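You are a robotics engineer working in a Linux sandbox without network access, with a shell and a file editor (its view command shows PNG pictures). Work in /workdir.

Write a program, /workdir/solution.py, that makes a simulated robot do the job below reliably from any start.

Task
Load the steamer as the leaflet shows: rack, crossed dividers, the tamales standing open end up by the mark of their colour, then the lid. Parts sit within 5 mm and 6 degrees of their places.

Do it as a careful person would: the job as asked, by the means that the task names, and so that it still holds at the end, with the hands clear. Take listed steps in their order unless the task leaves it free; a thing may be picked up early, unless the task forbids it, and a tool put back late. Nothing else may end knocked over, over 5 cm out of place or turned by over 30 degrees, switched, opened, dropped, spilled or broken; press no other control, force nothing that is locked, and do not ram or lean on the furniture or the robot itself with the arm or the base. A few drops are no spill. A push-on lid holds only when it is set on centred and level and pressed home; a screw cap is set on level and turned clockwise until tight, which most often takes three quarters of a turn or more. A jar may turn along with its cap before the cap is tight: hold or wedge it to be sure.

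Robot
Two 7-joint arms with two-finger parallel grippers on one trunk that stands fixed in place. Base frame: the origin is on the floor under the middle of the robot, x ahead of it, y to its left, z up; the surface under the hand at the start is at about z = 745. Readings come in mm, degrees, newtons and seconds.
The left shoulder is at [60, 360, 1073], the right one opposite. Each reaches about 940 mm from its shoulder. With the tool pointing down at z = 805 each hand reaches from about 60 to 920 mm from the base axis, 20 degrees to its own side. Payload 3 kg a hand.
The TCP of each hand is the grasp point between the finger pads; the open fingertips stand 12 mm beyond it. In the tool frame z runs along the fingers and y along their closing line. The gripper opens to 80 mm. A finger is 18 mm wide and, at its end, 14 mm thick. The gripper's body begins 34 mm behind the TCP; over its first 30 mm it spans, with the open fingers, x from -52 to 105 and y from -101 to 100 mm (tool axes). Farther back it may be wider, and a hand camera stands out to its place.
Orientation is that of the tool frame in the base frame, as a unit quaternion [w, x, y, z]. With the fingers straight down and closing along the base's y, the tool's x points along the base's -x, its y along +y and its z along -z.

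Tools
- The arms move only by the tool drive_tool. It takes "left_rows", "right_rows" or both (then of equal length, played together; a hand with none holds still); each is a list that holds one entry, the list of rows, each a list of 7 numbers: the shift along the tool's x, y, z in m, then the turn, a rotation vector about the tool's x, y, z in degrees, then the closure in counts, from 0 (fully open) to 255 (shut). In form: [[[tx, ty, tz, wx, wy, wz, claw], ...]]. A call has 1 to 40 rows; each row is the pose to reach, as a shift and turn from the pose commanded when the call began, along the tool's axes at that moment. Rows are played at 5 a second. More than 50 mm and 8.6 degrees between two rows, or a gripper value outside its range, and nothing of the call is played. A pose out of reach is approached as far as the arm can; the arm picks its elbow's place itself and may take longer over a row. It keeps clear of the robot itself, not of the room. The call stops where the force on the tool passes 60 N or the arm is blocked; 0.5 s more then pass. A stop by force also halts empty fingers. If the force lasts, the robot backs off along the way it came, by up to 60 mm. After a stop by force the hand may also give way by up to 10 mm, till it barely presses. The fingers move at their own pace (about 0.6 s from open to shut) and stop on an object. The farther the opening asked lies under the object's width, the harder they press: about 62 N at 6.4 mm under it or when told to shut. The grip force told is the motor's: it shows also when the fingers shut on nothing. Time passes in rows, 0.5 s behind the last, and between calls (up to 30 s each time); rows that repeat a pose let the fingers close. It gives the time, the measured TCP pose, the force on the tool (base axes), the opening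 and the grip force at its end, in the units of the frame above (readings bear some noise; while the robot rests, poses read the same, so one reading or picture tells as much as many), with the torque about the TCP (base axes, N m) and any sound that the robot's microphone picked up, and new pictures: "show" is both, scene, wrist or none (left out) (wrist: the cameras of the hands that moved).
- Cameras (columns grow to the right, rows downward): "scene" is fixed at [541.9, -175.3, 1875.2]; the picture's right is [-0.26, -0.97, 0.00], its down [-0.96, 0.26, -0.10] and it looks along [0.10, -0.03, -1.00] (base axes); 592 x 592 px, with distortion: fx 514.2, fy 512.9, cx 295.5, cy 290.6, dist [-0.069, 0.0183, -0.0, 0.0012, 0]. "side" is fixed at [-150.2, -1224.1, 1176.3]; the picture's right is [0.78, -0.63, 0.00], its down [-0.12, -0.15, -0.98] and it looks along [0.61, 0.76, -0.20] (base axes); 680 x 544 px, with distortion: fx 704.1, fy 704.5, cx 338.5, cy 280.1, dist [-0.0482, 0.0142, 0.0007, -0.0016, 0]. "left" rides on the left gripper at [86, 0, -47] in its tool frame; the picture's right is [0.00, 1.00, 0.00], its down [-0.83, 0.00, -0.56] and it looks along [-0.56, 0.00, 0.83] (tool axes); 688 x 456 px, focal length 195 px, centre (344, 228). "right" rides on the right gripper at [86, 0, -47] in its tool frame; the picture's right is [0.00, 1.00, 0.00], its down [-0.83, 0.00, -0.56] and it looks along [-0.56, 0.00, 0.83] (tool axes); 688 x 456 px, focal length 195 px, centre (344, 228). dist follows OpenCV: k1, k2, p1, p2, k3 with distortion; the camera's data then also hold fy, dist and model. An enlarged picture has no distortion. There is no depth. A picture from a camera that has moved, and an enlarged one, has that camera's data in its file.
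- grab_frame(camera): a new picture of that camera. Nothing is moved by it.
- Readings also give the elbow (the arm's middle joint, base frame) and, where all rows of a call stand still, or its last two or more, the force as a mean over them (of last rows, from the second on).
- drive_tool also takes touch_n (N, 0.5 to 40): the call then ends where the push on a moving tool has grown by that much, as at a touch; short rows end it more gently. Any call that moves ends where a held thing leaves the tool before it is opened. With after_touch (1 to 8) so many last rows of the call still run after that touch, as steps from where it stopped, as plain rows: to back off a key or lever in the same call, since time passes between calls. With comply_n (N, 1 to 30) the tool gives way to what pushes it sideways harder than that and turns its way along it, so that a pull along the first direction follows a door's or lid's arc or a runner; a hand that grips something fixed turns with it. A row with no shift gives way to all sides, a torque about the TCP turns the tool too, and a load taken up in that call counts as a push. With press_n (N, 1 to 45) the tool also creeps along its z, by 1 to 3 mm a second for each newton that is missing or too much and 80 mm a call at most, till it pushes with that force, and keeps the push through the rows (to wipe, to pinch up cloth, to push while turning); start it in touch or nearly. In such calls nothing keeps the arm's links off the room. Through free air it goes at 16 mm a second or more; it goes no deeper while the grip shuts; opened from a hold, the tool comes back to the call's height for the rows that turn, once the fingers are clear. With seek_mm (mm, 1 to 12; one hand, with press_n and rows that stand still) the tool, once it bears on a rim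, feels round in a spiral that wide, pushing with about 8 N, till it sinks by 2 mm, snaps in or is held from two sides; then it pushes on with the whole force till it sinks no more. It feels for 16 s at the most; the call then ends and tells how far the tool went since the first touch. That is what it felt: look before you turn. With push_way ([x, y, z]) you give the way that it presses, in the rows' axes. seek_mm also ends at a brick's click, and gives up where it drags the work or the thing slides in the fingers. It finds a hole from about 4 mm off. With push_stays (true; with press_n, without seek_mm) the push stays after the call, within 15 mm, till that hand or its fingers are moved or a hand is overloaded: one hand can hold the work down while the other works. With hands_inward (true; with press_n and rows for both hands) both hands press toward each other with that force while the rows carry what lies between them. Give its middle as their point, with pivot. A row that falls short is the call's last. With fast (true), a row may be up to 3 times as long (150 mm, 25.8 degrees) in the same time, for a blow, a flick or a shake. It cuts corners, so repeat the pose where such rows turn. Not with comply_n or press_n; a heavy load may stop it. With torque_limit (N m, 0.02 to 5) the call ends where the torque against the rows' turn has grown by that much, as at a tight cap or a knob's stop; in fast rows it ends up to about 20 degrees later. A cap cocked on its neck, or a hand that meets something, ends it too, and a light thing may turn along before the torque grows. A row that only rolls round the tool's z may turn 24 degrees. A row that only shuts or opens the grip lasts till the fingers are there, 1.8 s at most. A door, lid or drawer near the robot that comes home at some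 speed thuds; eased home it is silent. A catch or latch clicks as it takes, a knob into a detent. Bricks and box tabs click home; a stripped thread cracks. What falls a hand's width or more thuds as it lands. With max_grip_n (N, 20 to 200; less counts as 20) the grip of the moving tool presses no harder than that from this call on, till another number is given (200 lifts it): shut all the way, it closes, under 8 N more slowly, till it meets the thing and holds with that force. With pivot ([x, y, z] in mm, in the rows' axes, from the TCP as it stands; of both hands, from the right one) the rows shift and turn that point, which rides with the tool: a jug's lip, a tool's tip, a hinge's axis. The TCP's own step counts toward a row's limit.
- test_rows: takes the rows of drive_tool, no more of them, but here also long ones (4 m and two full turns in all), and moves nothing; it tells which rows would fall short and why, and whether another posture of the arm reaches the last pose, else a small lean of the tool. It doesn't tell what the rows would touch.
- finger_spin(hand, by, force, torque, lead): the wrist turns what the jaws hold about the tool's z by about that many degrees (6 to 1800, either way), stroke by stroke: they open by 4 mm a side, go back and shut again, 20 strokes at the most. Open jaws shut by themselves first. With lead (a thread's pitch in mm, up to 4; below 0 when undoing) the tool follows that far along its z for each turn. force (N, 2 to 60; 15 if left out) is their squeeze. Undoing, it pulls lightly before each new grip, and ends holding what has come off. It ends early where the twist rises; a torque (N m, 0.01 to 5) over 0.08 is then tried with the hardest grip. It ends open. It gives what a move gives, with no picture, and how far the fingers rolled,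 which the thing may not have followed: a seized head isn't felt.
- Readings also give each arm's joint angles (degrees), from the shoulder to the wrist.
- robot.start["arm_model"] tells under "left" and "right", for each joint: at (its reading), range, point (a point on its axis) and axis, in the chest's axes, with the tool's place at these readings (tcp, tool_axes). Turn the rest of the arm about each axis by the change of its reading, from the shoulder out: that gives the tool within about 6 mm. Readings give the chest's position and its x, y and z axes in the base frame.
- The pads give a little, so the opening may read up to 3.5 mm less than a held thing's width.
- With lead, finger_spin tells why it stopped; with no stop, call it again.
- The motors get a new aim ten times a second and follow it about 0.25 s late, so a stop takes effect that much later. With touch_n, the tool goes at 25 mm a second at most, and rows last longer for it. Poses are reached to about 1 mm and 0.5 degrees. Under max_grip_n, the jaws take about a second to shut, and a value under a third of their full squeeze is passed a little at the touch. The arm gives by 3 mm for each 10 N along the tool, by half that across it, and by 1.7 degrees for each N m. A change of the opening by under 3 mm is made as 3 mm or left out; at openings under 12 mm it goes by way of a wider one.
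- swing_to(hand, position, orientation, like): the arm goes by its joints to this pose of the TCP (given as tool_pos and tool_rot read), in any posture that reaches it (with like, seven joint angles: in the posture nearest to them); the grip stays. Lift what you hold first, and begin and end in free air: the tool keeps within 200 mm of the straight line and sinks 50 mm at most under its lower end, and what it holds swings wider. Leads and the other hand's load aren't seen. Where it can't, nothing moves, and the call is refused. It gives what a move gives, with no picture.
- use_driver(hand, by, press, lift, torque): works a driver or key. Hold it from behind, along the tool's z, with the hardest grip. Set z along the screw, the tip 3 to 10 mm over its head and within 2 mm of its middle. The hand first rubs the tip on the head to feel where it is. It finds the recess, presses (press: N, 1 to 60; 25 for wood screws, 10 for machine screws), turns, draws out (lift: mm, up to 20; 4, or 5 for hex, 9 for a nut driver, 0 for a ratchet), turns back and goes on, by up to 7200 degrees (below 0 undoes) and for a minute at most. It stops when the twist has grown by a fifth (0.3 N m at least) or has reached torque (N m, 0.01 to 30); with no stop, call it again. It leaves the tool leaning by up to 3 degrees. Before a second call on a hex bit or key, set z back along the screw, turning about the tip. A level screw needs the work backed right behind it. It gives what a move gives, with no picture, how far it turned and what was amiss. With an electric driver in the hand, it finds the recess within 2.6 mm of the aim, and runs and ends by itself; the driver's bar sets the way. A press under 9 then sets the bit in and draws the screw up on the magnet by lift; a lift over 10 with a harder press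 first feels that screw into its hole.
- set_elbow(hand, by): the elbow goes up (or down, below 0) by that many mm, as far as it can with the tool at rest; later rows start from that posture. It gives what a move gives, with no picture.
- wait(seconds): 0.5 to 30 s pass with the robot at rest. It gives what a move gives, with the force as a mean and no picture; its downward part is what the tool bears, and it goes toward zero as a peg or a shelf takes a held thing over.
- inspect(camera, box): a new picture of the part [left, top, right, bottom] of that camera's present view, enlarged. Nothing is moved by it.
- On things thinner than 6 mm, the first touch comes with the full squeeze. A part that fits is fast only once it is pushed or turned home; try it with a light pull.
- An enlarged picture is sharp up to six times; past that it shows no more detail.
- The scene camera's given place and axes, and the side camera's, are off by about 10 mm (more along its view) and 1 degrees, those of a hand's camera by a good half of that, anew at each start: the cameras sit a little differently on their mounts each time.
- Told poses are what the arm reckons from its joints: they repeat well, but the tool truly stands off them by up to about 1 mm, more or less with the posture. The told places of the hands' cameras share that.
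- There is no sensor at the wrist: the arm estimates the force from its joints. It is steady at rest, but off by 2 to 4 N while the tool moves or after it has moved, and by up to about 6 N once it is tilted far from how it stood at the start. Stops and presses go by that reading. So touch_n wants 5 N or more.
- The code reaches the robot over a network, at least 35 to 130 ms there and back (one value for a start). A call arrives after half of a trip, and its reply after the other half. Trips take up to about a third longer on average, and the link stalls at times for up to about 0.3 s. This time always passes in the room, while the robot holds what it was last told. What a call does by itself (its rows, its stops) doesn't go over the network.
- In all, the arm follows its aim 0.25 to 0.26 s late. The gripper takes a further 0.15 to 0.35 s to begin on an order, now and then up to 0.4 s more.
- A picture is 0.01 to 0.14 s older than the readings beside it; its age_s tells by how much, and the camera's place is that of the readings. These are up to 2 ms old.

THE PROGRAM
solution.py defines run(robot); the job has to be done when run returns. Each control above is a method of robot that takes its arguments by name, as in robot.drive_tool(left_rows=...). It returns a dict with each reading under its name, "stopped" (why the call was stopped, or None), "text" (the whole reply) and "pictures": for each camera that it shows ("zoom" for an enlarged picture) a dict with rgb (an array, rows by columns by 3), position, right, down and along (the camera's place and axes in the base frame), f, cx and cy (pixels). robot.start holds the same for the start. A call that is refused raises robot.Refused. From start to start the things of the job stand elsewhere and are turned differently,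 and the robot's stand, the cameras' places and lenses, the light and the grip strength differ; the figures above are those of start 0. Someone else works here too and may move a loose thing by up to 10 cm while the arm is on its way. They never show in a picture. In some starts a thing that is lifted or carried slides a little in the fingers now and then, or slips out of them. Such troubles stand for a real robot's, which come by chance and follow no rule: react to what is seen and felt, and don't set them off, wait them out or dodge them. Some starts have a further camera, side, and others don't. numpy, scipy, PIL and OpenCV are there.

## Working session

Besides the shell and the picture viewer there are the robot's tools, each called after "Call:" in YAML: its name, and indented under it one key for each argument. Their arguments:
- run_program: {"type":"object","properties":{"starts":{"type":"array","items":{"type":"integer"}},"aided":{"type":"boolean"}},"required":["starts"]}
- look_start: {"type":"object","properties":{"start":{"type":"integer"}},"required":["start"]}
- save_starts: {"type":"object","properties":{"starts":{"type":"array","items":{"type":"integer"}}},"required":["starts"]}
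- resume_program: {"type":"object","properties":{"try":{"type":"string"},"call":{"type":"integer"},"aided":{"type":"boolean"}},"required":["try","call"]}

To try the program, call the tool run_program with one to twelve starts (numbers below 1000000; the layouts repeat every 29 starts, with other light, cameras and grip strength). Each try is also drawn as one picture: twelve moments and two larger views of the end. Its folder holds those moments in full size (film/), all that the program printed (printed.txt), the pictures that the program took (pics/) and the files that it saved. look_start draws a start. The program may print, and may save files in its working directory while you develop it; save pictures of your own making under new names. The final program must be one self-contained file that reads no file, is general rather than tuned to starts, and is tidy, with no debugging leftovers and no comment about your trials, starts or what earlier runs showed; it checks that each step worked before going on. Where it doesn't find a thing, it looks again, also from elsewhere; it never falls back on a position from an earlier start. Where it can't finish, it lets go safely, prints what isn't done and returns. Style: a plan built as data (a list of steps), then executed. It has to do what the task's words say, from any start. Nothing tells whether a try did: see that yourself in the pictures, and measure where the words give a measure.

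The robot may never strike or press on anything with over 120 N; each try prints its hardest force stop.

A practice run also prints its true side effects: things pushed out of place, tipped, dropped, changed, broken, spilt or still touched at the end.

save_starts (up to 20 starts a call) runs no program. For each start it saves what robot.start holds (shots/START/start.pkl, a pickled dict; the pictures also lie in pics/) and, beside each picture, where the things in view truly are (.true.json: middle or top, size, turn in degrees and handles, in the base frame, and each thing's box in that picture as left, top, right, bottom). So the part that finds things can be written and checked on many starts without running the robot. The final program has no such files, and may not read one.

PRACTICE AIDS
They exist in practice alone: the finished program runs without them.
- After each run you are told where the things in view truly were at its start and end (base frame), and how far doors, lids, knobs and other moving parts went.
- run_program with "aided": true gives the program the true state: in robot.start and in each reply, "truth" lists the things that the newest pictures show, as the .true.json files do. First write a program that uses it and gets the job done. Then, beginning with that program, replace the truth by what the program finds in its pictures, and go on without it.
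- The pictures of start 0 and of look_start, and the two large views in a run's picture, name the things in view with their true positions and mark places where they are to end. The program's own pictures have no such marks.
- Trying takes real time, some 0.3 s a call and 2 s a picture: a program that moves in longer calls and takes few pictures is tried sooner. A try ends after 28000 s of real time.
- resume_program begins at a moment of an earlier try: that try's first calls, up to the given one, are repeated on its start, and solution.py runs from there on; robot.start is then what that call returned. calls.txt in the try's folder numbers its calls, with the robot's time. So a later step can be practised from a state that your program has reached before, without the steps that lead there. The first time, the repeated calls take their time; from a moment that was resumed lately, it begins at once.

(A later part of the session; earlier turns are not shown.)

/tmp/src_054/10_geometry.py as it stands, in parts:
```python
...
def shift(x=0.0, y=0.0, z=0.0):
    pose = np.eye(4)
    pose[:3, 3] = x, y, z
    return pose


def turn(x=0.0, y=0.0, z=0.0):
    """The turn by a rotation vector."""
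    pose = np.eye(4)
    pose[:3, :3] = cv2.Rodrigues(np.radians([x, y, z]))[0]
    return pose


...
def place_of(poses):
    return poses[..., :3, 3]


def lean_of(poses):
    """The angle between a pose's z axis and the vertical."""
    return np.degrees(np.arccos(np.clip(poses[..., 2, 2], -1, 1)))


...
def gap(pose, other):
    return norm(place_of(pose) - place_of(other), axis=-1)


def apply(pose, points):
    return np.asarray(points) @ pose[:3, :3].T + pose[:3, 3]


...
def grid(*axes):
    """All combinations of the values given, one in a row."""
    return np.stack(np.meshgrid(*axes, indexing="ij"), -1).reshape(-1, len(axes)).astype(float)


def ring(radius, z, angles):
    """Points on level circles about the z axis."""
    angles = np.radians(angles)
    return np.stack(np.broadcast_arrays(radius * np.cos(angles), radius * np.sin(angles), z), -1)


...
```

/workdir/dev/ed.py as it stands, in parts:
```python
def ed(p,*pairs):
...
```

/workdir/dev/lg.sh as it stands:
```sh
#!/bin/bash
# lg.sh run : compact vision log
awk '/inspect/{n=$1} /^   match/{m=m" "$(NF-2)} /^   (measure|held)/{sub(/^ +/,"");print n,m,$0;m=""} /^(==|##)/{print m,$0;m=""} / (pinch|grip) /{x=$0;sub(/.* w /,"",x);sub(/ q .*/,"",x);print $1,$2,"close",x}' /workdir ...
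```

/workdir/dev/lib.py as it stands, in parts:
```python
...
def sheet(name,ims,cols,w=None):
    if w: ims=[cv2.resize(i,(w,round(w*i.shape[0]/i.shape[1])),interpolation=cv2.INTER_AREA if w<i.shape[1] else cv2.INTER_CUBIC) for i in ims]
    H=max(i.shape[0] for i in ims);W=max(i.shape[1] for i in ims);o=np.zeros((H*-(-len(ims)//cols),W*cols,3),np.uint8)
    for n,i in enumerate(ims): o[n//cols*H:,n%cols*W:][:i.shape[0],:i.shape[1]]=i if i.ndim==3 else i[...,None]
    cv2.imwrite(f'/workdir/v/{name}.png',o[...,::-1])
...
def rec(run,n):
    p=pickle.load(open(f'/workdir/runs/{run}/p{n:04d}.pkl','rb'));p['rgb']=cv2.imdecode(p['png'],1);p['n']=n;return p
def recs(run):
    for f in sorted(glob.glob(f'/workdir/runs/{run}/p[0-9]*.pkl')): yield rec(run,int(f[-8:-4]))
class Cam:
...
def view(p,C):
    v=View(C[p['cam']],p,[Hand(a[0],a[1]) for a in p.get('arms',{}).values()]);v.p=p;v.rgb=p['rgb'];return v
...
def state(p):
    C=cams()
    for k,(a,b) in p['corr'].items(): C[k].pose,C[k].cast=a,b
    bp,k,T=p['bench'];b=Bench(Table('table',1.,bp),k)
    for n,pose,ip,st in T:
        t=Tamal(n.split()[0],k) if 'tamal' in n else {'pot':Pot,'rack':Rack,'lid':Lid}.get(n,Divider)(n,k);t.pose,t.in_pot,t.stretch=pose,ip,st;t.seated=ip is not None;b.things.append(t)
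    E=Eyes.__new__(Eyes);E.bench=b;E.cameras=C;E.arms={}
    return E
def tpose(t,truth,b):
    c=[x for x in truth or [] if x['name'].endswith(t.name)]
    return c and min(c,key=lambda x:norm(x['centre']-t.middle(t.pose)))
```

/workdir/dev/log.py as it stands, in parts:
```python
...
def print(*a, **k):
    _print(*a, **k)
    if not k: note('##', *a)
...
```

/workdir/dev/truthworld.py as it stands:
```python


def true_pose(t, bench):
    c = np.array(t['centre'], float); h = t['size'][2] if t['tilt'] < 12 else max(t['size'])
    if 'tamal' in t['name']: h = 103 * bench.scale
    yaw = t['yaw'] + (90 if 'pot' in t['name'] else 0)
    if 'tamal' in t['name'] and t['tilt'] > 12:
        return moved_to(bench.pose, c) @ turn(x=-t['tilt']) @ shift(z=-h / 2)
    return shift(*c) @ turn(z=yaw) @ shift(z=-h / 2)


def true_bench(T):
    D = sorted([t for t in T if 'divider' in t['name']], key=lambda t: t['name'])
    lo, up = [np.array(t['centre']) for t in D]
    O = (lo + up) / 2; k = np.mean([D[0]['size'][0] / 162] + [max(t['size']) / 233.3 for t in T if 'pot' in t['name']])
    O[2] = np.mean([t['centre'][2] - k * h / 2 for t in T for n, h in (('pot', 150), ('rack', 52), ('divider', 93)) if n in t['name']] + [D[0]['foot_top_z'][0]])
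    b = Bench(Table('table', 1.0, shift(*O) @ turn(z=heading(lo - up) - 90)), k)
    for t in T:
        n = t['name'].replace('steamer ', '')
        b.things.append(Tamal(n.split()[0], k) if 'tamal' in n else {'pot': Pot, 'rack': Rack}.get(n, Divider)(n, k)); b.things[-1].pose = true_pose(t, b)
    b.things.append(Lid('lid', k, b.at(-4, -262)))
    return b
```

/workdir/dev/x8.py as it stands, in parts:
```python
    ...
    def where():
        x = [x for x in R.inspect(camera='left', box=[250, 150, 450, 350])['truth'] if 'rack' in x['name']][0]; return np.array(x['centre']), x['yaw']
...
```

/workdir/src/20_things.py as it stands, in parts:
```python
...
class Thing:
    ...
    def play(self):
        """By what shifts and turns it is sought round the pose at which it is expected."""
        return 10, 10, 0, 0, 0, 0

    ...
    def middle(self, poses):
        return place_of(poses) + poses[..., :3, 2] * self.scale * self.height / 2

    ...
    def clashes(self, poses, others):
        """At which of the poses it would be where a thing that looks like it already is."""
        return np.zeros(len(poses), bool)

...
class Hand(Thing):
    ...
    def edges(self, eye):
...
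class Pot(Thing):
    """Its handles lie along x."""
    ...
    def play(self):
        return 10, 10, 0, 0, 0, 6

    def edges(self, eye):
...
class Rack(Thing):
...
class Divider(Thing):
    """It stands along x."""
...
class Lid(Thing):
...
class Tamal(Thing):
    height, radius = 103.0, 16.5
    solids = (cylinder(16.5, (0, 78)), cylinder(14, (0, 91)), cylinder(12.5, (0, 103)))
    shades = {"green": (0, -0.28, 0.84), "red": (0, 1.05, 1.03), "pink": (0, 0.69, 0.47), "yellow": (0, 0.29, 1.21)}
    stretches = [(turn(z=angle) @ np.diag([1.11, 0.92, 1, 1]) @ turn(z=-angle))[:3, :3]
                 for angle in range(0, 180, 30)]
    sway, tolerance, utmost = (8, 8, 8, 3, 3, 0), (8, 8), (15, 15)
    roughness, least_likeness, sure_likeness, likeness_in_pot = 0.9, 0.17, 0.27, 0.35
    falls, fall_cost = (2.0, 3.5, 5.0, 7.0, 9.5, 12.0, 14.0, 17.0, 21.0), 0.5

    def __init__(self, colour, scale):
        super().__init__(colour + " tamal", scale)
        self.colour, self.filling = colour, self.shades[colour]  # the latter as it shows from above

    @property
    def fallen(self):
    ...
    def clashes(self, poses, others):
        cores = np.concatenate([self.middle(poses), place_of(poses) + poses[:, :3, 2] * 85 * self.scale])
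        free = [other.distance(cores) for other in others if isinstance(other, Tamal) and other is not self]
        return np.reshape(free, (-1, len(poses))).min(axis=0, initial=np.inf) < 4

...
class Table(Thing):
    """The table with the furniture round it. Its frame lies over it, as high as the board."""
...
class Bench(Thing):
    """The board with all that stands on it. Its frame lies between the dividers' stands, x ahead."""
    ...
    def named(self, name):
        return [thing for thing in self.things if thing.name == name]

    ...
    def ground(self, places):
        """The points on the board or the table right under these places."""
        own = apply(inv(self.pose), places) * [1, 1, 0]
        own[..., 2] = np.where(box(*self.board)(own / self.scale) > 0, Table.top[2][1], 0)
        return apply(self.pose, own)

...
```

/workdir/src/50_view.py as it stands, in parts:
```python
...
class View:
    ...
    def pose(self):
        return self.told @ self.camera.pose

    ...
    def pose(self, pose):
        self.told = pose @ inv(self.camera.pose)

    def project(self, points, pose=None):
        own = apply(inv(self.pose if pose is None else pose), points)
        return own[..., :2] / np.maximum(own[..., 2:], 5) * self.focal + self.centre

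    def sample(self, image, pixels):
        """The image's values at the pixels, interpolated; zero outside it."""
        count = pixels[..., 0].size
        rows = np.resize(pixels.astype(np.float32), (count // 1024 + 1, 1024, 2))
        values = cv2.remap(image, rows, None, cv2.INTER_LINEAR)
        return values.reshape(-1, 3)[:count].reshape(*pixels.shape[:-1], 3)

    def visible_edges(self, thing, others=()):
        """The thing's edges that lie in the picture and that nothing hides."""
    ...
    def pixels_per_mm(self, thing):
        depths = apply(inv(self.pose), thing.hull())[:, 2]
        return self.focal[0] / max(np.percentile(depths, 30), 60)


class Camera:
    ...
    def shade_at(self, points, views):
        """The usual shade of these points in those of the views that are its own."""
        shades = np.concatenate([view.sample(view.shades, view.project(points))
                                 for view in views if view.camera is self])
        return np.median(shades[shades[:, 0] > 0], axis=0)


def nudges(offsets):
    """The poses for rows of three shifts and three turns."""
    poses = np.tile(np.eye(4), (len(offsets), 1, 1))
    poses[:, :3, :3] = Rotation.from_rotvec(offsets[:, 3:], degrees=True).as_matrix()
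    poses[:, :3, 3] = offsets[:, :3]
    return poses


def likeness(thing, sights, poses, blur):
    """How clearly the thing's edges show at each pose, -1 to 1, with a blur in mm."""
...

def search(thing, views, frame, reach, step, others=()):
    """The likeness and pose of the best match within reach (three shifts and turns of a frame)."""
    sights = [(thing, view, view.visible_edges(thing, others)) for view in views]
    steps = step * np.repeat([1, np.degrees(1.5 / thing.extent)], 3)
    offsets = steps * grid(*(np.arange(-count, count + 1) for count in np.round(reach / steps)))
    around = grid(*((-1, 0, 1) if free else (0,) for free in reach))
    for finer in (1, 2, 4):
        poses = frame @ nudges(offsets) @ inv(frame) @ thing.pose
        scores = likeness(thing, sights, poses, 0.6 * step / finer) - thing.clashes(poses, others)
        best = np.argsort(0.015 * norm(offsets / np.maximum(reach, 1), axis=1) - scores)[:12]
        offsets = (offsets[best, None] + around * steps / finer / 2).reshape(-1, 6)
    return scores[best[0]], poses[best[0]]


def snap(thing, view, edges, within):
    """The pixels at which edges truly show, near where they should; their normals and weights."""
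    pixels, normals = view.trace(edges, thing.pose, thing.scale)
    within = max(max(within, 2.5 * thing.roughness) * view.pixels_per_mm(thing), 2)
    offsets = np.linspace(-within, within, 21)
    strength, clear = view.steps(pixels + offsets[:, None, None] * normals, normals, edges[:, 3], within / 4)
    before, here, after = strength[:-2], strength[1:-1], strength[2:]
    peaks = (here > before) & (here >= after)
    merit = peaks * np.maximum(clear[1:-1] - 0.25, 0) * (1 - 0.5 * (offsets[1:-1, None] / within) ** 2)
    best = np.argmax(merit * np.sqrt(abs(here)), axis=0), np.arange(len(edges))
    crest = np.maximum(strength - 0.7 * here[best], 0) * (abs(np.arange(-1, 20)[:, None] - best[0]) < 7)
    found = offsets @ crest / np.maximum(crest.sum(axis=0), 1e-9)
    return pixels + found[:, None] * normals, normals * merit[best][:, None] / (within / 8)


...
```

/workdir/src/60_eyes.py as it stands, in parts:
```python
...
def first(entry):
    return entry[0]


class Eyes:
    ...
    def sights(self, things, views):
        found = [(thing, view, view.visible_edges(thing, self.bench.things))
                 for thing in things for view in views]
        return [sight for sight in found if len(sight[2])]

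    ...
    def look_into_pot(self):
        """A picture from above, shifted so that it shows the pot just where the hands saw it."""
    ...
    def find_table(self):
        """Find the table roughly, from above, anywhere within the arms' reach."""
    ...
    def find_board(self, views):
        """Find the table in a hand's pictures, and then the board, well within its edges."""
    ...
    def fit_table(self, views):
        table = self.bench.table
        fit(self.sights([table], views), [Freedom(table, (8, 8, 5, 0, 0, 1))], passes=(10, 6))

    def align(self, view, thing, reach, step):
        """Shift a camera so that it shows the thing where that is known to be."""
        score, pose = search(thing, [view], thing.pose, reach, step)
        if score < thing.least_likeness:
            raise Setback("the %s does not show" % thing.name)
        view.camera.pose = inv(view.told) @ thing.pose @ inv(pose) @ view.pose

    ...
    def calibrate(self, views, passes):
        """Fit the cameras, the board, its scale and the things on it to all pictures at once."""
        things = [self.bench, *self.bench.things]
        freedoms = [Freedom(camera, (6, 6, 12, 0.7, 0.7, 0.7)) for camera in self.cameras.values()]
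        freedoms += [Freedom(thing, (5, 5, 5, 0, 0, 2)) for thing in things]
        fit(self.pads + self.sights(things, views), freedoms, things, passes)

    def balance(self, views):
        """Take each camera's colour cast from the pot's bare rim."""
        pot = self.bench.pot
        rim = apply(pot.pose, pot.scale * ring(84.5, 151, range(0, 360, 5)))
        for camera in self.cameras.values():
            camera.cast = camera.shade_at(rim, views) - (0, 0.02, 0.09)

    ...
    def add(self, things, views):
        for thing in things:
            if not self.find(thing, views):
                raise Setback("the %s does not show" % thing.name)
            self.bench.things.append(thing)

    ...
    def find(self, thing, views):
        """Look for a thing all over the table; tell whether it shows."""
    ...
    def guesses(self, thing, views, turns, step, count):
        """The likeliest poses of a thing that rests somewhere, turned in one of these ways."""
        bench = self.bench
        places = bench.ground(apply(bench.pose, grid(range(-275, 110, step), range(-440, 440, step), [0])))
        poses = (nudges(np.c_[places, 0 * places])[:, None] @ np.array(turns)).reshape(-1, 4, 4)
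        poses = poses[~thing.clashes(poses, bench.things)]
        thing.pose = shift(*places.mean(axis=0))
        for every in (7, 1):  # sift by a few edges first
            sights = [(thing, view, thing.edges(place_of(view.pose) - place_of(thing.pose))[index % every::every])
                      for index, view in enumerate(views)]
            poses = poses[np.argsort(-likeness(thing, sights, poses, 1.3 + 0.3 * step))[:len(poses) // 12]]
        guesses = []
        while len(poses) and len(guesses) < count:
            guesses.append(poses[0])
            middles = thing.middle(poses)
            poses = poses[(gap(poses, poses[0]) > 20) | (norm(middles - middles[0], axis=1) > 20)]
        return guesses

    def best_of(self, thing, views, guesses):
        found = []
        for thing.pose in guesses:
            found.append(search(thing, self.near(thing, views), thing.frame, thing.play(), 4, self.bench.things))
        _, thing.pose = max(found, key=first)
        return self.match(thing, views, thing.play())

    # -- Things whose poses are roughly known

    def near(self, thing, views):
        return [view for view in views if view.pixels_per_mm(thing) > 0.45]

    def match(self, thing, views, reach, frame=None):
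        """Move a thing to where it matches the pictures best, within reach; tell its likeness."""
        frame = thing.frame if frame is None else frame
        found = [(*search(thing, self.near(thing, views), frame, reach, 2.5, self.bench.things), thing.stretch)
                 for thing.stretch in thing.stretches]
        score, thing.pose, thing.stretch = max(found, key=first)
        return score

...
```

View /workdir/v/c7.png

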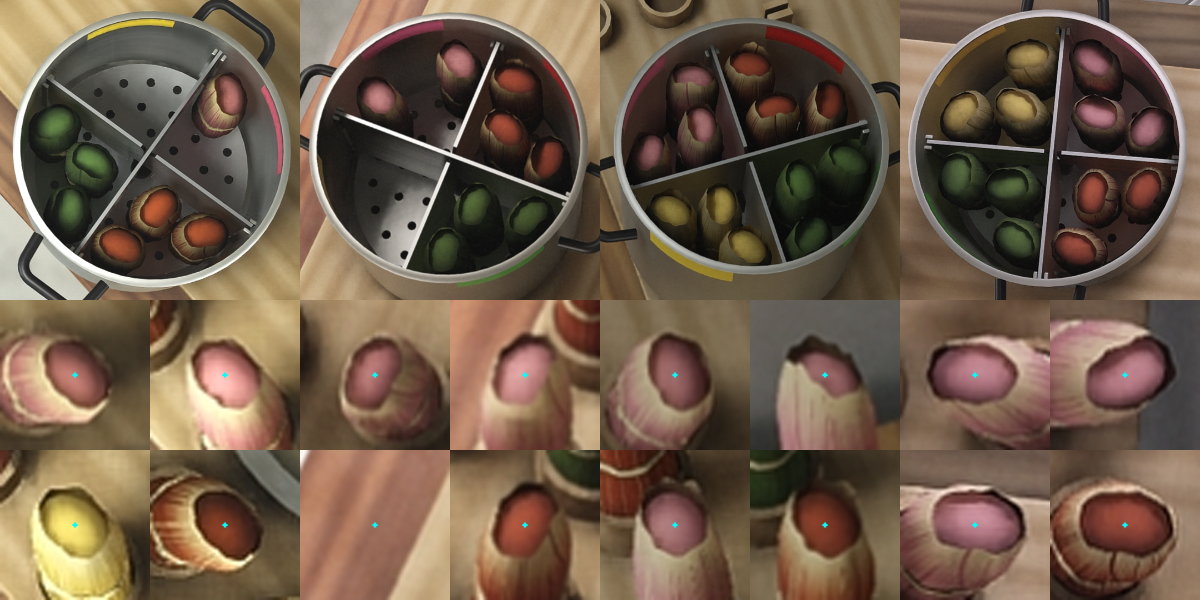

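```bash
cd /workdir && export OMP_NUM_THREADS=1 && dev/lg.sh 055_start202 | sed -n 1,18p | cut -c1-120 | grep -E "pink|yellow"; dev/lg.sh 055_start202 | grep "m pink" | tail -4 | cut -c1-120; dev/lg.sh 055_start204 | sed -n 1,18p | cut -c1-120 | grep -E "pink|yellow"| tail -2; for r in runs/0[2-5]*; do n=$(ls $r/p00[0-3]?.pkl 2>/dev/null | wc -l); [ $n -ge 10 ] && echo -n "${r#runs/} "; done; cat dev/s7.py | head -40; cat dev/fake.py | head -30
```

```text
27 0.40 0.40 m pink [-0. 0.5 1.7] 0.0/0
27 0.47 0.47 m yellow [0. -0.5 0.6] 0.0/0
27 0.31 0.31 m pink [0. 0.9 1.7] 0.0/0
27 0.43 0.43 m yellow [0.3 0.6 1.6] 0.0/0
27 0.17 0.26 0.26 0.26 m pink [-97.7 88.4 -55.6] 89.7/0
27 0.40 0.40 m yellow [-0. 0.5 1.7] 0.0/0
572 0.27 0.65 0.31 0.17 0.28 0.28 0.28 m pink [-52.2 -92.2 -85.4] 88.7/0
590 0.28 0.28 m pink [-52. -92.7 -85.3] 89.8/0
608 0.27 0.28 m pink [-52.1 -91.4 -84.5] 88.9/0
626 0.29 0.29 m pink [-51.9 -90.8 -84.5] 88.9/0
29 0.21 0.21 0.21 0.21 m pink [-5.6 -67.9 1.] 0.0/0
29 0.17 0.18 0.18 0.18 m yellow [-8.6 17.5 -0.1] 0.0/0
028_start29 028_start30 028_start36 028_start39 028_start45 028_start47 028_start48 028_start50 028_start51 028_start52 028_start53 028_start57 029_start3 029_start32 029_start5 029_start7 030_start3 031_start3 031_start30 031_start36 031_start5 031_start61 031_start7 049_start3 049_start30 052_start29 052_start34 052_start36 052_start43 053_start34 053_start39 053_start58 053_start7 055_start201 055_start202 055_start204 055_start205 055_start206 055_start207 055_start208 from s6 import *
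def one(n):
    E,tb,V,r=load(n);t=max(E.bench.things,key=lambda t:lean_of(t.pose));o=max(tb.things,key=lambda t:lean_of(t.pose));E.bench.things.remove(t);views=[V[i] for i in(1,2,3,5,6,7,9,10)];t0=time.time()
    E.find(t,views);a=f'{n} {time.time()-t0:.0f}s {err(t,tb)[0]} {lean_of(t.pose):.0f}/{lean_of(o.pose):.0f}'
    E.measure(t,views);return a+f' again {err(t,tb)[0]} {lean_of(t.pose):.0f} {E.match(t,views,(1,1,0,0,0,0)):.2f}'
from multiprocessing import Pool
for r in Pool(2).imap(one,(30,39,45,47,53,57)): print(r)
import sys,os,pickle,numpy as np,runpy,io,contextlib,traceback
sys.path.insert(0,'/workdir/dev');import layouts
from scipy.spatial.transform import Rotation as R
class Fake:
    class Refused(Exception):pass
    def __init__(s,n):
        os.chdir('/workdir');s.start=pickle.load(open(f'shots/{n}/start.pkl','rb'));s.T=s.start['truth']=layouts.load(n);s.P={};s.w={};s.h={};s.t=0
        for a in('left','right'):
            q=s.start[a+'_tool_rot'];P=np.eye(4);P[:3,:3]=R.from_quat(q[1:]+q[:1]).as_matrix();P[:3,3]=s.start[a+'_tool_pos'];s.P[a]=P;s.w[a]=80;s.h[a]=None
    def drive_tool(s,**kw):
        a='left' if 'left_rows' in kw else 'right';rows=np.array(kw[a+'_rows'][0]);assert len(rows)<=40
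        z=np.vstack([np.zeros(7),rows]);r=R.from_rotvec(z[:,3:6],degrees=True);s.t+=.5+.2*len(rows)
        assert np.linalg.norm(np.diff(z[:,:3],axis=0),axis=1).max()<.05 and np.degrees((r[:-1].inv()*r[1:]).magnitude()).max()<8.6
        D=np.eye(4);D[:3,:3]=r[-1].as_matrix();D[:3,3]=rows[-1,:3]*1000;P=s.P[a]=s.P[a]@D
        if rows[-1,6]==255 and not s.h[a]:
            j=s.g['SPY'];th=j.job.bench.things[j.focus];t=j.job.eyes.find(th,s.T) or {'name':'lid','centre':[0,0,0],'tilt':0}
            s.h[a]=(t,np.linalg.inv(P)@[*t['centre'],1],th);s.w[a]={'pot':3.5,'ack':14,'der':2,'lid':30,'mal':24 if t['tilt']<12 else 31}[th.name[-3:]]
        if s.h[a]:
            t,o,th=s.h[a];t['centre']=list((P@o)[:3])
            if rows[-1,6]<255:
                s.h[a]=None;t['tilt']=round(np.degrees(np.arccos(min(1,th.pose[2,2]))));b=s.g['SPY'].job.bench
                if 'rack' in t['name']: t['centre'][2]=b.level(29.5)
                elif th.pose[2,3]>b.level(25): t['centre'][2]=b.level(29.5+th.height/2)
        if rows[-1,6]<255:s.w[a]=80*(1-rows[-1,6]/255)
        q=R.from_matrix(P[:3,:3]).as_quat()
        return {a+'_elbow':[60,360 if a=='left' else -360,1073],a+'_tool_pos':P[:3,3].copy(),a+'_tool_rot':[q[3],*q[:3]],a+'_gripper_width':s.w[a],a+'_wrist_force':[0,0,0],a+'_joint angles':[0],'stopped':None,'text':'','time_s':s.t}
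    def grab_frame(s,camera,box=None):
        p=dict(s.start['pictures'][camera]);p['rgb']=p['rgb']*0+50;return {'pictures':{camera:p,'zoom':p},'truth':[dict(t) for t in s.T]}
    inspect=grab_frame
def one(n):
```

```bash
cd /workdir && export OMP_NUM_THREADS=1 && cat dev/s6.py | cut -c1-220; python3 - <<'E'
import sys;sys.path.insert(0,'dev')
from lib import *
for run in ('028_start30','031_start5','055_start202','055_start205'):
    print(run,[(p['n'],p['cam'][0],p['stack'][0][:6]) for p,_ in zip(recs(run),range(13))])
E
```

```text
from s2 import *
def load(n):
    run=f'028_start{n}';r=R(run);E=Eyes(r,{});E.cameras.update(left=Cam('left'),right=Cam('right'));tb=true_bench(r.P[0]['truth'])
    C,bp,k,P=pickle.load(open(f'/workdir/runs/{run}/cal.pk','rb'))
    for c,(p,ca) in C.items(): E.cameras[c].pose=p;E.cameras[c].cast=ca
    b=E.bench=Bench(Table('table',bp,1.),k)
    b.things=[Pot('pot',P[0],k),Rack('rack',P[1],k),Lid('lid',P[2],k),Divider('lower divider',P[3],k),Divider('upper divider',P[4],k)]+[Tamal(c,p,k) for c,p in zip(3*list(Pot.marks),P[5:])]
    return E,tb,[view(p,E.cameras) for p in r.P],r
if __name__=='__main__':
  ims=[]
  for n in (30,57,53):
    E,tb,V,r=load(n);t=max(E.bench.things,key=lambda t:lean_of(t.pose));o=max(tb.things,key=lambda t:lean_of(t.pose))
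    print([ {k:v for k,v in x.items() if k!='box'} for x in r.P[0]['truth'] if x['tilt']>12],vec(inv(E.bench.pose)@t.pose))
    for i in (5,6,7,9):
        v=V[i];z=4;im=cv2.resize(v.rgb,None,fx=z,fy=z,interpolation=cv2.INTER_CUBIC)
        for th,c in((t,(0,255,255)),(o,(0,255,0))): dots(im,(v.project(apply(th.pose,np.outer(np.linspace(0,103*th.scale,11),UP)))+.5)*z-.5,c,2)
        c=(v.project(t.middle(t.pose))*z);h=int(85*z*v.pixels_per_mm(t));ims.append(cv2.getRectSubPix(im,(2*h,2*h),tuple(c.tolist())))
  sheet('b3',ims,4,340)Traceback (most recent call last):
  File "<stdin>", line 4, in <module>
IndexError: list index out of range
```

```bash
cd /workdir && export OMP_NUM_THREADS=1 && cat dev/s2.py | cut -c1-200 | head -14; python3 - <<'E'
import sys;sys.path.insert(0,'dev')
from lib import *
for run in ('028_start30','031_start5','055_start202','055_start205'):
    print(run,*['%d%s%s'%(p['n'],p['cam'][0],(p['stack'] or [''])[0][:6]) for p,_ in zip(recs(run),range(13))])
E
```

```text
from lib import *
class R:
    def __init__(s,run):
        s.P=list(recs(run));s.start=pickle.load(open(f'/workdir/shots/{int(run[9:])%29}/start.pkl','rb'))
    def inspect(s,camera,box): return {'pictures':{'zoom':s.P[0]}}
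def err(t,b):
    o=min(b.named(t.name),key=lambda o:norm(o.middle(o.pose)-t.middle(t.pose)));return t.middle(t.pose)-o.middle(o.pose),o
def one(run):
    t0=time.time();r=R(run);E=Eyes(r,{});E.cameras.update(left=Cam('left'),right=Cam('right'));tb=true_bench(r.P[0]['truth']);out=[run[9:]]
    E.find_table();b=E.bench;V=[view(p,E.cameras) for p in r.P];views=[]
    for i in (1,5):
        v=V[i+3];h=v.hands[i==1];E.align(v,h,(20,20,20,0,0,0),2);E.pads.append((h,v,h.edges(0)));views+=V[i:i+3]
        if i==1: E.find_board(views)
        E.calibrate(views+V[:1],(8,5,3))
028_start30 3s 7r 9r 11r 12r 15l 17l 19l 20l 22s 23s 24l 25r
031_start5 3sfind_t 7rtour 9rtour 11rtour 12rfind_p 15ltour 17ltour 19ltour 20lfind_p 23slook_d 24slook_d
055_start202 3sfind_t 8rtour 10rtour 12rtour 13rfind_p 17ltour 19ltour 21ltour 22lfind_p 26slook_d 27slook_d 30rapproa 32rapproa
055_start205 3sfind_t 8rtour 10rtour 12rtour 13rfind_p 17ltour 19ltour 21ltour 22lfind_p 26slook_d 27slook_d
```

```bash
cd /workdir && export OMP_NUM_THREADS=1 && cat > dev/surv.py <<'E'
# surv.py [runs] : redo the finding of the tamales on recorded survey pictures
from lib import *
import os
class R:
    def __init__(s,run):
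        s.P=[p for p,_ in zip(recs(run),range(11))];s.start=pickle.load(open(f'/workdir/shots/{int(run[9:])%29}/start.pkl','rb'))
    def inspect(s,camera,box): return {'pictures':{'zoom':s.P[0]}}
def load(run):
    r=R(run);E=Eyes(r,{});E.cameras.update(left=Cam('left'),right=Cam('right'));V=[view(p,E.cameras) for p in r.P];views=V[1:4]+V[5:8]+V[9:11];f=f'/workdir/runs/{run}/cal2.pk'
    if os.path.exists(f):
        C,tp,bp,k,P=pickle.load(open(f,'rb'))
        for c,(p,ca) in C.items(): E.cameras[c].pose=p;E.cameras[c].cast=ca
        b=E.bench=Bench(Table('table',1.,tp),k);b.pose=bp
        b.things=[Pot('pot',k,P[0]),Rack('rack',k,P[1]),Lid('lid',k,P[2]),Divider('lower divider',k,P[3]),Divider('upper divider',k,P[4])]
    else:
        E.find_table();b=E.bench
        for i in (1,5):
            v=V[i+3];h=min(v.hands,key=lambda h:gap(h.pose,v.told));E.align(v,h,(22,22,22,0,0,0),2);E.pads.append((h,v,h.edges(0)))
            if i==1: E.find_board(views[:3])
            E.calibrate(views[:3 if i==1 else 6]+V[:1],(8,5,3))
        E.add([Pot("pot", b.scale), Rack("rack", b.scale), Lid("lid", b.scale)], views);E.calibrate(views, (4, 2, 1.2));E.fit_table(views);E.balance(views);E.add([Divider(name, b.scale) for name in b.slots], views)
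        pickle.dump(({c:(x.pose,x.cast) for c,x in E.cameras.items()},b.table.pose,b.pose,b.scale,[t.pose for t in b.things]),open(f,'wb'))
    T=list({(t['name'],tuple(np.round(np.array(t['centre'])/25))):t for t in r.P[0]['truth'] or [] if 'tamal' in t['name']}.values())
    return E,views,T
def one(run):
    try: E,views,T=load(run)
    except Setback as e: return run+' '+str(e)
    b=E.bench;t0=time.process_time();o=''
    try: E.add([Tamal(colour, b.scale) for colour in 3 * list(Pot.marks)], views)
    except Setback as e: o+=str(e)
    dt=time.process_time()-t0;S=[]
    for t in b.things[5:]:
        s=likeness(t,E.sights([t],E.near(t,views)),t.pose[None],.4)[0];x=tpose(t,T,b);e=norm(x['centre']-t.middle(t.pose)) if x else -1
        if e>5 or lean_of(t.pose)>5: o+=' %s e%.0f l%.0f/%s s%.2f'%(t.colour,e,lean_of(t.pose),x and x['tilt'],s)
        else: S.append(s)
    return '%s %.0fs %.2f-%.2f%s'%(run[4:],dt,min(S),max(S),o)
ALL=[r[14:] for p in ('028','031_start5','031_start61','029_start32','049_start3','052_start43','053','055','056') for r in sorted(glob.glob('/workdir/runs/'+p+('*' if len(p)==3 else ''))) if len(glob.glob(r+'/p0*.pkl'))>=11]
if __name__=='__main__':
    from multiprocessing import Pool
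    for r in Pool(2).imap(one,sys.argv[1:] or ALL): print(r,flush=True)
E
timeout 575 python3 dev/surv.py
```

```text
start29 16s 0.36-0.51
start30 44s 0.29-0.47 pink e2 l49/53 s0.42
start36 16s 0.35-0.48
start39 50s 0.34-0.50 pink e2 l36/35 s0.41
start45 51s 0.30-0.49 pink e2 l50/50 s0.42
start47 49s 0.32-0.48 pink e1 l32/31 s0.41
start48 17s 0.37-0.49
start50 17s 0.36-0.49
start51 16s 0.32-0.51
start52 16s 0.35-0.49
start53 42s 0.32-0.49 pink e4 l50/53 s0.41
start57 57s 0.28-0.49 pink e2 l61/61 s0.38
start5 16s 0.36-0.48
start61 15s 0.35-0.45
start32 15s 0.38-0.48
start3 15s 0.37-0.51
start43 16s 0.35-0.51
start34 16s 0.35-0.52
start39 49s 0.34-0.48 pink e1 l36/35 s0.40
start58 31s 0.28-0.49
start7 16s 0.35-0.46
start201 17s 0.35-0.47
start202 53s 0.35-0.48 pink e143 l90/0 s0.25
start204 46s 0.28-0.47 pink e68 l0/0 s0.21 yellow e20 l0/0 s0.18
```

```bash
cd /workdir && export OMP_NUM_THREADS=1 && pkill -f surv.py; cat > /tmp/a.py <<'E'
import sys;sys.path.insert(0,'dev')
from surv import *
E,views,T=load('055_start202');b=E.bench
x=max(T,key=lambda t:t['tilt']);print(x,apply(inv(b.pose),x['centre']))
ims=[]
for v in views[3:7]:
    c=v.project(np.array(x['centre']));t=Tamal('pink',1);t.pose=shift(*x['centre']);h=int(90*v.pixels_per_mm(t));ims.append(cv2.getRectSubPix(v.rgb,(2*h,2*h),tuple(c.astype(float))))
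sheet('c8',ims,4,280)
E
python3 /tmp/a.py
```

```text
{'name': 'pink tamal', 'centre': [794.0, 269.0, 774.0], 'size': [33.0, 33.0, 103.0], 'yaw': -68.0, 'tilt': 61, 'foot_top_z': [731.0, 816.0]} [-59.02 409.07  26.21]
```

View /workdir/v/c8.png

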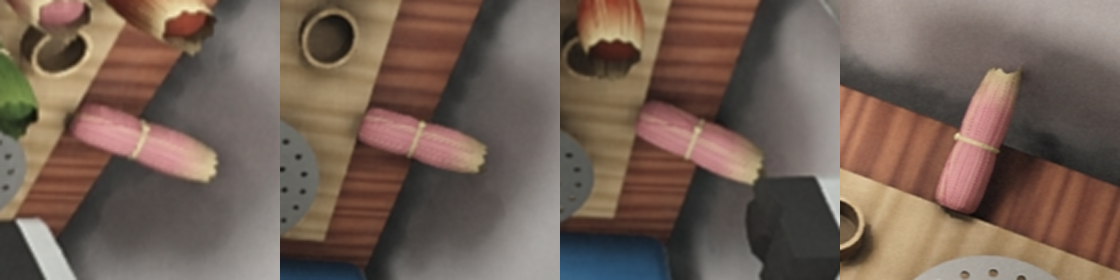

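```bash
cd /workdir && export OMP_NUM_THREADS=1 && cat > dev/rank.py <<'E'
from surv import *
def one(run):
    E,views,T=load(run);b=E.bench;x=max(T,key=lambda t:t['tilt'])
    for y in T:
        if y is not x: t=Tamal(y['name'].split()[0],b.scale);t.pose=shift(*b.ground(np.array(y['centre'])));b.things.append(t)
    t=Tamal('pink',b.scale);G=[];g0=E.guesses;ts=[]
    def g(*a):
        t0=time.process_time();G.append(g0(*a[:-1],a[-1] if len(a[2])==1 else 40));ts.append(time.process_time()-t0);return G[-1][:a[-1]]
    E.guesses=g;t0=time.process_time();E.find(t,views)
    e=np.array([norm(t.middle(p)-x['centre']) for p in G[-1]])
    return '%s rank %s %.0f/%.0fs e%.0f l%.0f/%d s%.2f'%(run,np.flatnonzero(e<22)[:4],ts[-1],time.process_time()-t0,norm(t.middle(t.pose)-x['centre']),lean_of(t.pose),x['tilt'],E.match(t,views,t.play()))
from multiprocessing import Pool
for r in Pool(2).imap(one,sys.argv[1:] or ['028_start%d'%n for n in (30,39,45,47,53,57)]+['055_start202','055_start204']): print(r,flush=True)
E
timeout 500 python3 dev/rank.py
```

```text
028_start30 rank [ 4 14 17 32] 6/26s e2 l49/53 s0.44
028_start39 rank [0 1 2 4] 7/33s e2 l36/35 s0.43
028_start45 rank [0 1 2 4] 7/33s e2 l50/50 s0.43
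028_start47 rank [0 1 2 8] 7/33s e1 l32/31 s0.43
028_start53 rank [0 1 4 8] 7/28s e4 l50/53 s0.41
028_start57 rank [0 1 2 7] 7/28s e2 l61/61 s0.40
055_start202 rank [33] 7/33s e501 l87/61 s0.26
055_start204 rank [ 9 25 29 30] 6/28s e504 l85/61 s0.20
```

```bash
cd /workdir && export OMP_NUM_THREADS=1 && cat > /tmp/e.py <<'E'
import sys;sys.path.insert(0,'dev')
from ed import ed
ed('src/50_view.py','def snap(','''def climb(thing, sights, poses, step):
    """Shift and tilt each of the poses for as long as that makes it likelier; the likeliest first."""
    middle = shift(z=thing.scale * thing.height / 2)
    ways = np.eye(6)[:5] * np.repeat([1, np.degrees(1.5 / thing.extent)], 3)
    for size in (step, step, step / 2, step / 2):
        scores = likeness(thing, sights, poses, 0.6 * size)
        for nudge in middle @ nudges(size * np.r_[ways, -ways]) @ inv(middle):
            tried = likeness(thing, sights, poses @ nudge, 0.6 * size)
            poses = np.where((tried > scores)[:, None, None], poses @ nudge, poses)
            scores = np.maximum(scores, tried)
    return poses[np.argsort(-scores)]


def snap(''')
ed('src/60_eyes.py','''        guesses = []
        while len(poses)''','''        if len(turns) > 1:
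            poses = climb(thing, sights, poses, step / 2)
            poses = poses[~thing.clashes(poses, bench.things)]
        guesses = []
        while len(poses)''')
E
python3 /tmp/e.py; timeout 500 python3 dev/rank.py
```

```text
028_start30 rank [ 0 23 30] 12/32s e1 l52/53 s0.44
028_start39 rank [0 1 2 4] 12/37s e2 l35/35 s0.43
028_start45 rank [ 0  5 17] 12/37s e2 l50/50 s0.43
028_start47 rank [0 1 2 3] 12/35s e1 l32/31 s0.42
028_start53 rank [ 0  7  8 16] 12/32s e4 l50/53 s0.41
028_start57 rank [0 1 2 3] 11/31s e2 l61/61 s0.40
055_start202 rank [31] 12/37s e522 l89/61 s0.27
055_start204 rank [ 8 10 25] 11/37s e430 l91/61 s0.22
```

```bash
cd /workdir && export OMP_NUM_THREADS=1 && cat > /tmp/a.py <<'E'
import sys;sys.path.insert(0,'dev')
from surv import *
for run in ('055_start202','055_start204'):
    E,views,T=load(run);b=E.bench;x=max(T,key=lambda t:t['tilt'])
    for y in T:
        if y is not x: t=Tamal(y['name'].split()[0],b.scale);t.pose=shift(*b.ground(np.array(y['centre'])));b.things.append(t)
    t=Tamal('pink',b.scale);leans = [shift(z=15 * np.sin(np.radians(lean))) @ turn(z=yaw) @ turn(y=lean) for yaw, lean in grid(range(0, 360, 20), (20, 38, 55, 72, 90))]
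    G=E.guesses(t,views,leans,11,40);mid=t.pose;e=np.array([norm(t.middle(p)-x['centre']) for p in G])
    for g in (G[0],G[np.argmin(e)]):
        t.pose=mid;print(apply(inv(b.pose),t.middle(g)).round(),lean_of(g).round(),np.array([likeness(t,[(t,v,t.edges(place_of(v.pose)-place_of(t.pose)))],g[None],1.6)[0] for v in views]))
        E.best_of(t,views,[g]);print('   ',apply(inv(b.pose),t.middle(t.pose)).round(),*['%.2f/%d/%.1f'%(likeness(t,E.sights([t],[v]),t.pose[None],1)[0],len(v.visible_edges(t,b.things)),v.pixels_per_mm(t)) for v in views])
    print(*[(v.sample(cv2.GaussianBlur(v.shades,(0,0),2),v.project(apply(t.pose,[[0,0,30],[0,0,62]]))).mean(0)-v.camera.cast)[1:] for v in views[3:7]])
E
python3 /tmp/a.py
```

```text
[-237.  -93.   -6.] 87.0 [0.27 0.27 0.26 0.24 0.02 0.3  0.3  0.28]
    [-237.  -93.   -5.] 0.26/47/0.7 0.24/47/0.9 0.23/47/0.8 0.23/47/0.7 0.28/9/1.1 0.27/47/0.9 0.26/47/1.0 0.27/47/0.8
[-60. 409.  29.] 56.0 [ 0.25 -0.06  0.19  0.31  0.34  0.39  0.31 -0.07]
    [-60. 408.  29.] 0.31/40/0.5 0.09/1/0.6 0.36/18/0.6 0.40/47/0.5 0.44/47/0.7 0.41/42/0.6 0.40/47/0.9 0.00/0/0.8
[0.57 0.27] [0.65 0.29] [0.58 0.32] [0.65 0.27]
[-258.  -17.  -11.] 97.0 [0.2  0.15 0.25 0.22 0.09 0.26 0.2  0.22]
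    [-257.  -16.  -15.] 0.20/47/0.7 0.20/37/0.8 0.20/47/0.7 0.21/47/0.7 0.10/29/1.0 0.19/55/0.9 0.23/40/0.9 0.21/47/0.8
[-132.  409.   28.] 58.0 [ 0.24 -0.07  0.04  0.26  0.32  0.41  0.29 -0.07]
    [-132.  408.   28.] 0.30/43/0.6 0.00/0/0.7 0.20/8/0.6 0.45/39/0.6 0.44/47/0.8 0.43/46/0.7 0.38/47/0.9 0.00/0/0.8
[0.65 0.36] [0.75 0.4 ] [0.7  0.45] [0.45 0.21]
```

```bash
cd /workdir && export OMP_NUM_THREADS=1 && cat > /tmp/e.py <<'E'
import sys;sys.path.insert(0,'dev')
from ed import ed
ed('src/50_view.py','def search(','''def partial_likeness(thing, sights, poses, blur):
    """The likeness in the better ones of the pictures, since the others may not show the thing."""
    scores = np.sort([likeness(thing, [sight], poses, blur) for sight in sights], axis=0)
    return scores[len(sights) * 2 // 5:].mean(axis=0)


def search(''',
'scores = likeness(thing, sights, poses, 0.6 * size)','scores = partial_likeness(thing, sights, poses, 0.6 * size)',
'tried = likeness(','tried = partial_likeness(')
ed('src/20_things.py','0.9, 0.17, 0.27, 0.35','0.9, 0.17, 0.3, 0.35')
ed('src/60_eyes.py','''            poses = poses[np.argsort(-likeness(thing, sights, poses, 1.3 + 0.3 * step))[:len(poses) // 12]]
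''','''            scores = partial_likeness(thing, sights, poses, 1.3 + 0.3 * step)
            poses = poses[np.argsort(-scores)[:len(poses) // 12]]
''',
('    def best_of(','    # -- Things whose poses'),'''    def best_of(self, thing, views, guesses):
        found = []
        for thing.pose in guesses:
            score, thing.pose = search(thing, self.near(thing, views), thing.frame, thing.play(), 4, self.bench.things)
            found.append((score if self.has_its_colour(thing, views) else 0, thing.pose))
        score, thing.pose = max(found, key=first)
        return score and self.match(thing, views, thing.play())

    def has_its_colour(self, thing, views):
        """Whether no tamal of another colour fits better at the thing's pose."""
        if not isinstance(thing, Tamal):
            return True
        own = thing.colour
        scores = {thing.colour: likeness(thing, self.sights([thing], views), thing.pose[None], 1)[0]
                  for thing.colour in Pot.marks}
        thing.colour = own
        return scores[own] == max(scores.values())

''')
ed('dev/surv.py',"        else: S.append(s)\n","""        else: S.append(s)
        own=t.colour;sc={t.colour:likeness(t,E.sights([t],views),t.pose[None],1)[0] for t.colour in Pot.marks};t.colour=own;m=sc.pop(own);M.append((round(float(m-max(sc.values())),2),own[0]+max(sc,key=sc.get)[0]))
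""",";S=[]",";S=[];M=[]","max(S),o)","max(S),' %.2f%s'%min(M)+o)")
E
python3 /tmp/e.py; timeout 500 python3 dev/rank.py; (timeout 1500 python3 dev/surv.py > /tmp/surv.txt 2>&1 &)
```

```text
028_start30 rank [0 1 2 3] 11/30s e2 l50/53 s0.44
028_start39 rank [0 1 2 3] 11/36s e2 l35/35 s0.43
028_start45 rank [0 1 2 4] 12/36s e2 l51/50 s0.43
028_start47 rank [0 1 2 3] 12/36s e1 l32/31 s0.43
028_start53 rank [0 1 2 3] 12/32s e3 l50/53 s0.41
028_start57 rank [0 1 2 3] 12/35s e2 l60/61 s0.39
055_start202 rank [ 0  1  6 27] 13/38s e2 l59/61 s0.43
055_start204 rank [0 1 2 3] 14/37s e1 l59/61 s0.43
```

```bash
cd /workdir && dev/lg.sh 055_start208 | awk '$1>=80 && $1<=325 || /^ *(==|##).*(upper|lower)/' | grep -E "upper|lower|rack" | grep -v "##  *!" | cut -c1-175; sed -n '/^18[3-9] /p;/^19[0-9] /p;/^2[0-3][0-9] /p;/^2[6-9][0-9] /p;/^3[01][0-9] /p' runs/055_start208/log.txt | grep -E "stopped|release" | sed -E 's/ q \[.*//;s/ +/ /g'
```

```text
81 0.64 m rack [-1.6 0.5 -0.1] 0.2/0 inpot [-4.3 -1.1 30.5]
85 0.64 0.61 m rack [-1.6 0.9 -0.4] 0.2/0 inpot [-4.3 -0.8 30.2]
 == approach lower right 30
89 0.62 m lower [0.3 1.2 0.4] 0.6/2 yaw 0.3
91 0.61 m lower [0.2 1. 0.3] 0.1/2 yaw 0.4
93 0.59 m lower [-0.2 0.9 0.3] 0.4/2 yaw 0.4
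101 0.50 0.49 held [-7.4 -0.8 43.5] lower [1.6 -3. 3.3] 62.7/62 yaw -0.5 inpot [-21. 3.4 270.4] pot [0.5 -1.6 0.5] 0.3/0 yaw -0.3
106 0.50 0.45 held [-8.2 -0.7 44.6] lower [0.6 -2.5 3.1] 61.5/61 yaw 0.2 inpot [-20. 5.2 254.2] pot [0.4 -1.6 0.6] 0.3/0 yaw -0.4
119 0.67 0.64 m rack [-0.2 -2. -0.2] 0.2/0 inpot [-0.4 -0.4 30.]
122 0.44 0.52 held [-8.5 -1.2 46.6] lower [0.2 -1.4 1.9] 0.4/0 yaw -0.2 inpot [0.2 -0.7 220.] pot [-0.3 -0.9 0.7] 0.2/0 yaw -0.3
129 0.43 0.52 held [-7.6 -0.6 46.3] lower [-0.5 -0.5 1.5] 0.2/0 yaw -0.5 inpot [0.4 -0. 207.6] pot [-0.2 -0.6 0.7] 0.1/0 yaw -0.3
143 0.67 m lower [2.3 -1.2 0.3] 2.7/0 yaw -0.2 inpot [2.4 0.5 77.4]
 == approach upper right 2
147 0.50 m upper [1. 0.5 0.7] 0.3/2 yaw 0.5
149 0.47 m upper [1.3 2.7 0.8] 2.5/2 yaw 0.3
151 0.41 m upper [1.8 2.7 0.9] 2.6/2 yaw 0.3
159 0.36 0.51 held [-9.3 3.4 45.4] upper [-2.2 3.5 1.5] 0.4/1 yaw -0.4 inpot [-2.8 -0.4 222.5] pot [-0.6 -0.5 0.7] 0.1/0 yaw -0.3
163 0.36 0.51 held [-8.2 3.5 44.4] upper [-3.6 3.7 2.2] 0.2/1 yaw -0.4 inpot [-1.4 -0.3 208.2] pot [-0.4 -0.3 0.8] 0.1/0 yaw -0.3
 ## cross it with the upper: the upper divider has shifted in the fingers
181 0.34 0.48 held [-7.8 3.4 45.3] upper [-3.5 3.3 1.2] 0.1/1 yaw 0.0 inpot [-0.8 1.3 219.9] pot [-0.3 -0.5 1.1] 0.3/0 yaw -0.2
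189 0.37 0.48 held [-7.3 3.4 48.1] upper [-4.4 3.7 -1.] 0.3/1 yaw -0.3 inpot [-0.5 0.2 204.3] pot [-0.5 -0.2 1.4] 0.3/0 yaw -0.3
 ## cross it with the upper: the upper divider does not go down
249 0.29 0.48 held [-19.7 3.2 44.6] upper [1.4 -3.9 -1.2] 9.7/13 yaw 0.2 inpot [-13.4 1.1 224.6] pot [0.5 -0.1 1.] 0.4/0 yaw -0.3
257 0.34 0.47 held [-20.2 3. 46.3] upper [2.2 -3.6 -2.9] 3.8/4 yaw 0.0 inpot [-0. 0.2 205.6] pot [0.1 0.1 1.2] 0.4/0 yaw -0.4
318 0.62 m upper [0. -1.9 0.1] 2.0/0 yaw 0.3 inpot [1. -0.9 76.6]
191 355.9 r lower bring set_down [ 720.9 -187.2 1006.6] F [-0.1 -2.3 -1.3] w 1.8 52.5
198 364.6 r lower bring set_down [ 721.5 -186. 1007. ] F [-2.2 0.6 0.3] w 1.8 51.9
206 374.3 r lower bring set_down [ 721. -188.2 1007. ] F [ 0.6 -0.4 -2.1] w 1.8 51.7
214 384.4 r lower bring set_down [ 720.8 -186.8 1005.9] F [-0.5 0.5 -1.4] w 1.8 51.9
220 391.9 r lower bring set_down [ 721.4 -187.2 1006.9] F [ 1.5 -2.1 -1.5] w 1.8 52.0
225 400.0 r lower bring set_down [ 723.1 -186.1 989.2] F [ 1.2 1.1 -1.3] w 2.1 52.2
233 410.1 r lower bring set_down [ 720.3 -187.4 987.6] F [-2.3 1.6 -1.6] w 1.8 51.5
264 463.4 r lower bring set_down [ 739.2 -184.2 1003.6] F [ 3.2 1.6 -3. ] w 2.1 52.2
272 473.3 r lower bring set_down [ 738.9 -184.6 1004.1] F [ 0.9 -1.3 -2.3] w 2.1 51.8
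280 483.2 r lower bring set_down [ 739.1 -182.8 1004.3] F [ 1.4 -0.8 0.9] w 2.1 51.8
288 493.0 r lower bring set_down [ 738.9 -184. 1003.6] F [ 0.5 0. -0.3] w 2.1 52.1
295 502.0 r lower bring set_down [ 738.6 -184.6 1004. ] F [ 3.9 0.5 -0.3] w 1.8 52.1
303 511.8 r lower bring set_down [ 737.8 -183.4 1005.1] F [ 0.6 0.4 -0.8] w 1.8 52.2
313 532.9 r release set_down [ 739.4 -183.3 905.1] F [ 0.4 -0.6 0.9] w 6.0 0.1
```

```bash
cd /workdir && export OMP_NUM_THREADS=1 && sleep 420; cat /tmp/surv.txt | sed 's/start//' | paste -sd'|' ; cat > /tmp/a.py <<'E'
import sys;sys.path.insert(0,'dev')
from lib import *
for run in ('049_start30','053_start58','053_start7','053_start39','055_start204','055_start202','055_start207','055_start208'):
    R=[pickle.load(open(f,'rb'))|{'n':int(f[-8:-4])} for f in sorted(glob.glob(f'runs/{run}/p[0-9]*.pkl'))]
    for i,p in enumerate(R):
        if len(p.get('bench',(0,0,[]))[2])==17: break
    E=state(p);V=[view(rec(run,q['n']),E.cameras) for q in R[i-2:i]];cam=E.cameras['scene']
    A={c:[cam.shade_at(apply(t.pose,t.scale*ring(3,94,range(0,360,45))),V)-cam.cast for t in E.bench.named(c+' tamal') if not t.fallen] for c in Pot.marks}
    p=rec(run,[q for q in R if q['cam']=='scene' and 'look_down' not in q['stack']][-1]['n'])
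    E=state(p);b=E.bench;v=view(p,E.cameras);E.cameras['scene'].look=lambda *a:v;E.look_into_pot()
    f=lambda a:'%.0f:%.0f,%.0f'%(a[0]*10,a[1]*100,a[2]*100)
    print(run[9:],*[' '.join(map(f,A[c]))+' => '+' '.join(f(v.camera.shade_at(apply(t.pose,t.scale*ring(3,94,range(0,360,45))),[v])-v.camera.cast) for t in b.named(c+' tamal') if t.in_pot is not None)[:20]+' |' for c in ('pink','yellow')])
E
python3 /tmp/a.py
```

```text
29 22s 0.36-0.51 0.14rp|30 73s 0.29-0.47 0.08rp pink e2 l50/53 s0.42|36 22s 0.35-0.48 0.11rp|39 56s 0.34-0.50 0.08rp pink e3 l35/35 s0.42|45 52s 0.30-0.49 0.08rp pink e2 l51/50 s0.40|47 67s 0.32-0.48 0.08rg pink e1 l32/31 s0.40|48 18s 0.37-0.49 0.16rp|50 19s 0.36-0.49 0.16rp|51 19s 0.32-0.51 0.13rp|52 19s 0.35-0.49 0.10rp|53 48s 0.32-0.49 0.09rp pink e4 l51/53 s0.41|57 65s 0.28-0.49 0.06rp pink e2 l60/61 s0.38|5 19s 0.36-0.48 0.14rp|61 19s 0.35-0.45 0.15yg|32 18s 0.38-0.48 0.15rp|3 18s 0.37-0.51 0.13rp|43 18s 0.35-0.51 0.14rp|34 17s 0.35-0.52 0.12rp|39 52s 0.34-0.48 0.07rp pink e1 l36/35 s0.41|58 51s 0.28-0.49 0.06rp|7 18s 0.35-0.46 0.10rp|201 19s 0.35-0.47 0.13rp|202 51s 0.35-0.48 0.13rp pink e2 l59/61 s0.40Traceback (most recent call last):
  File "/tmp/a.py", line 10, in <module>
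    E=state(p);b=E.bench;v=view(p,E.cameras);E.cameras['scene'].look=lambda *a:v;E.look_into_pot()
  File "/workdir/dev/lib.py", line 47, in state
    bp,k,T=p['bench'];b=Bench(Table('table',1.,bp),k)
           ~^^^^^^^^^
KeyError: 'bench'
```

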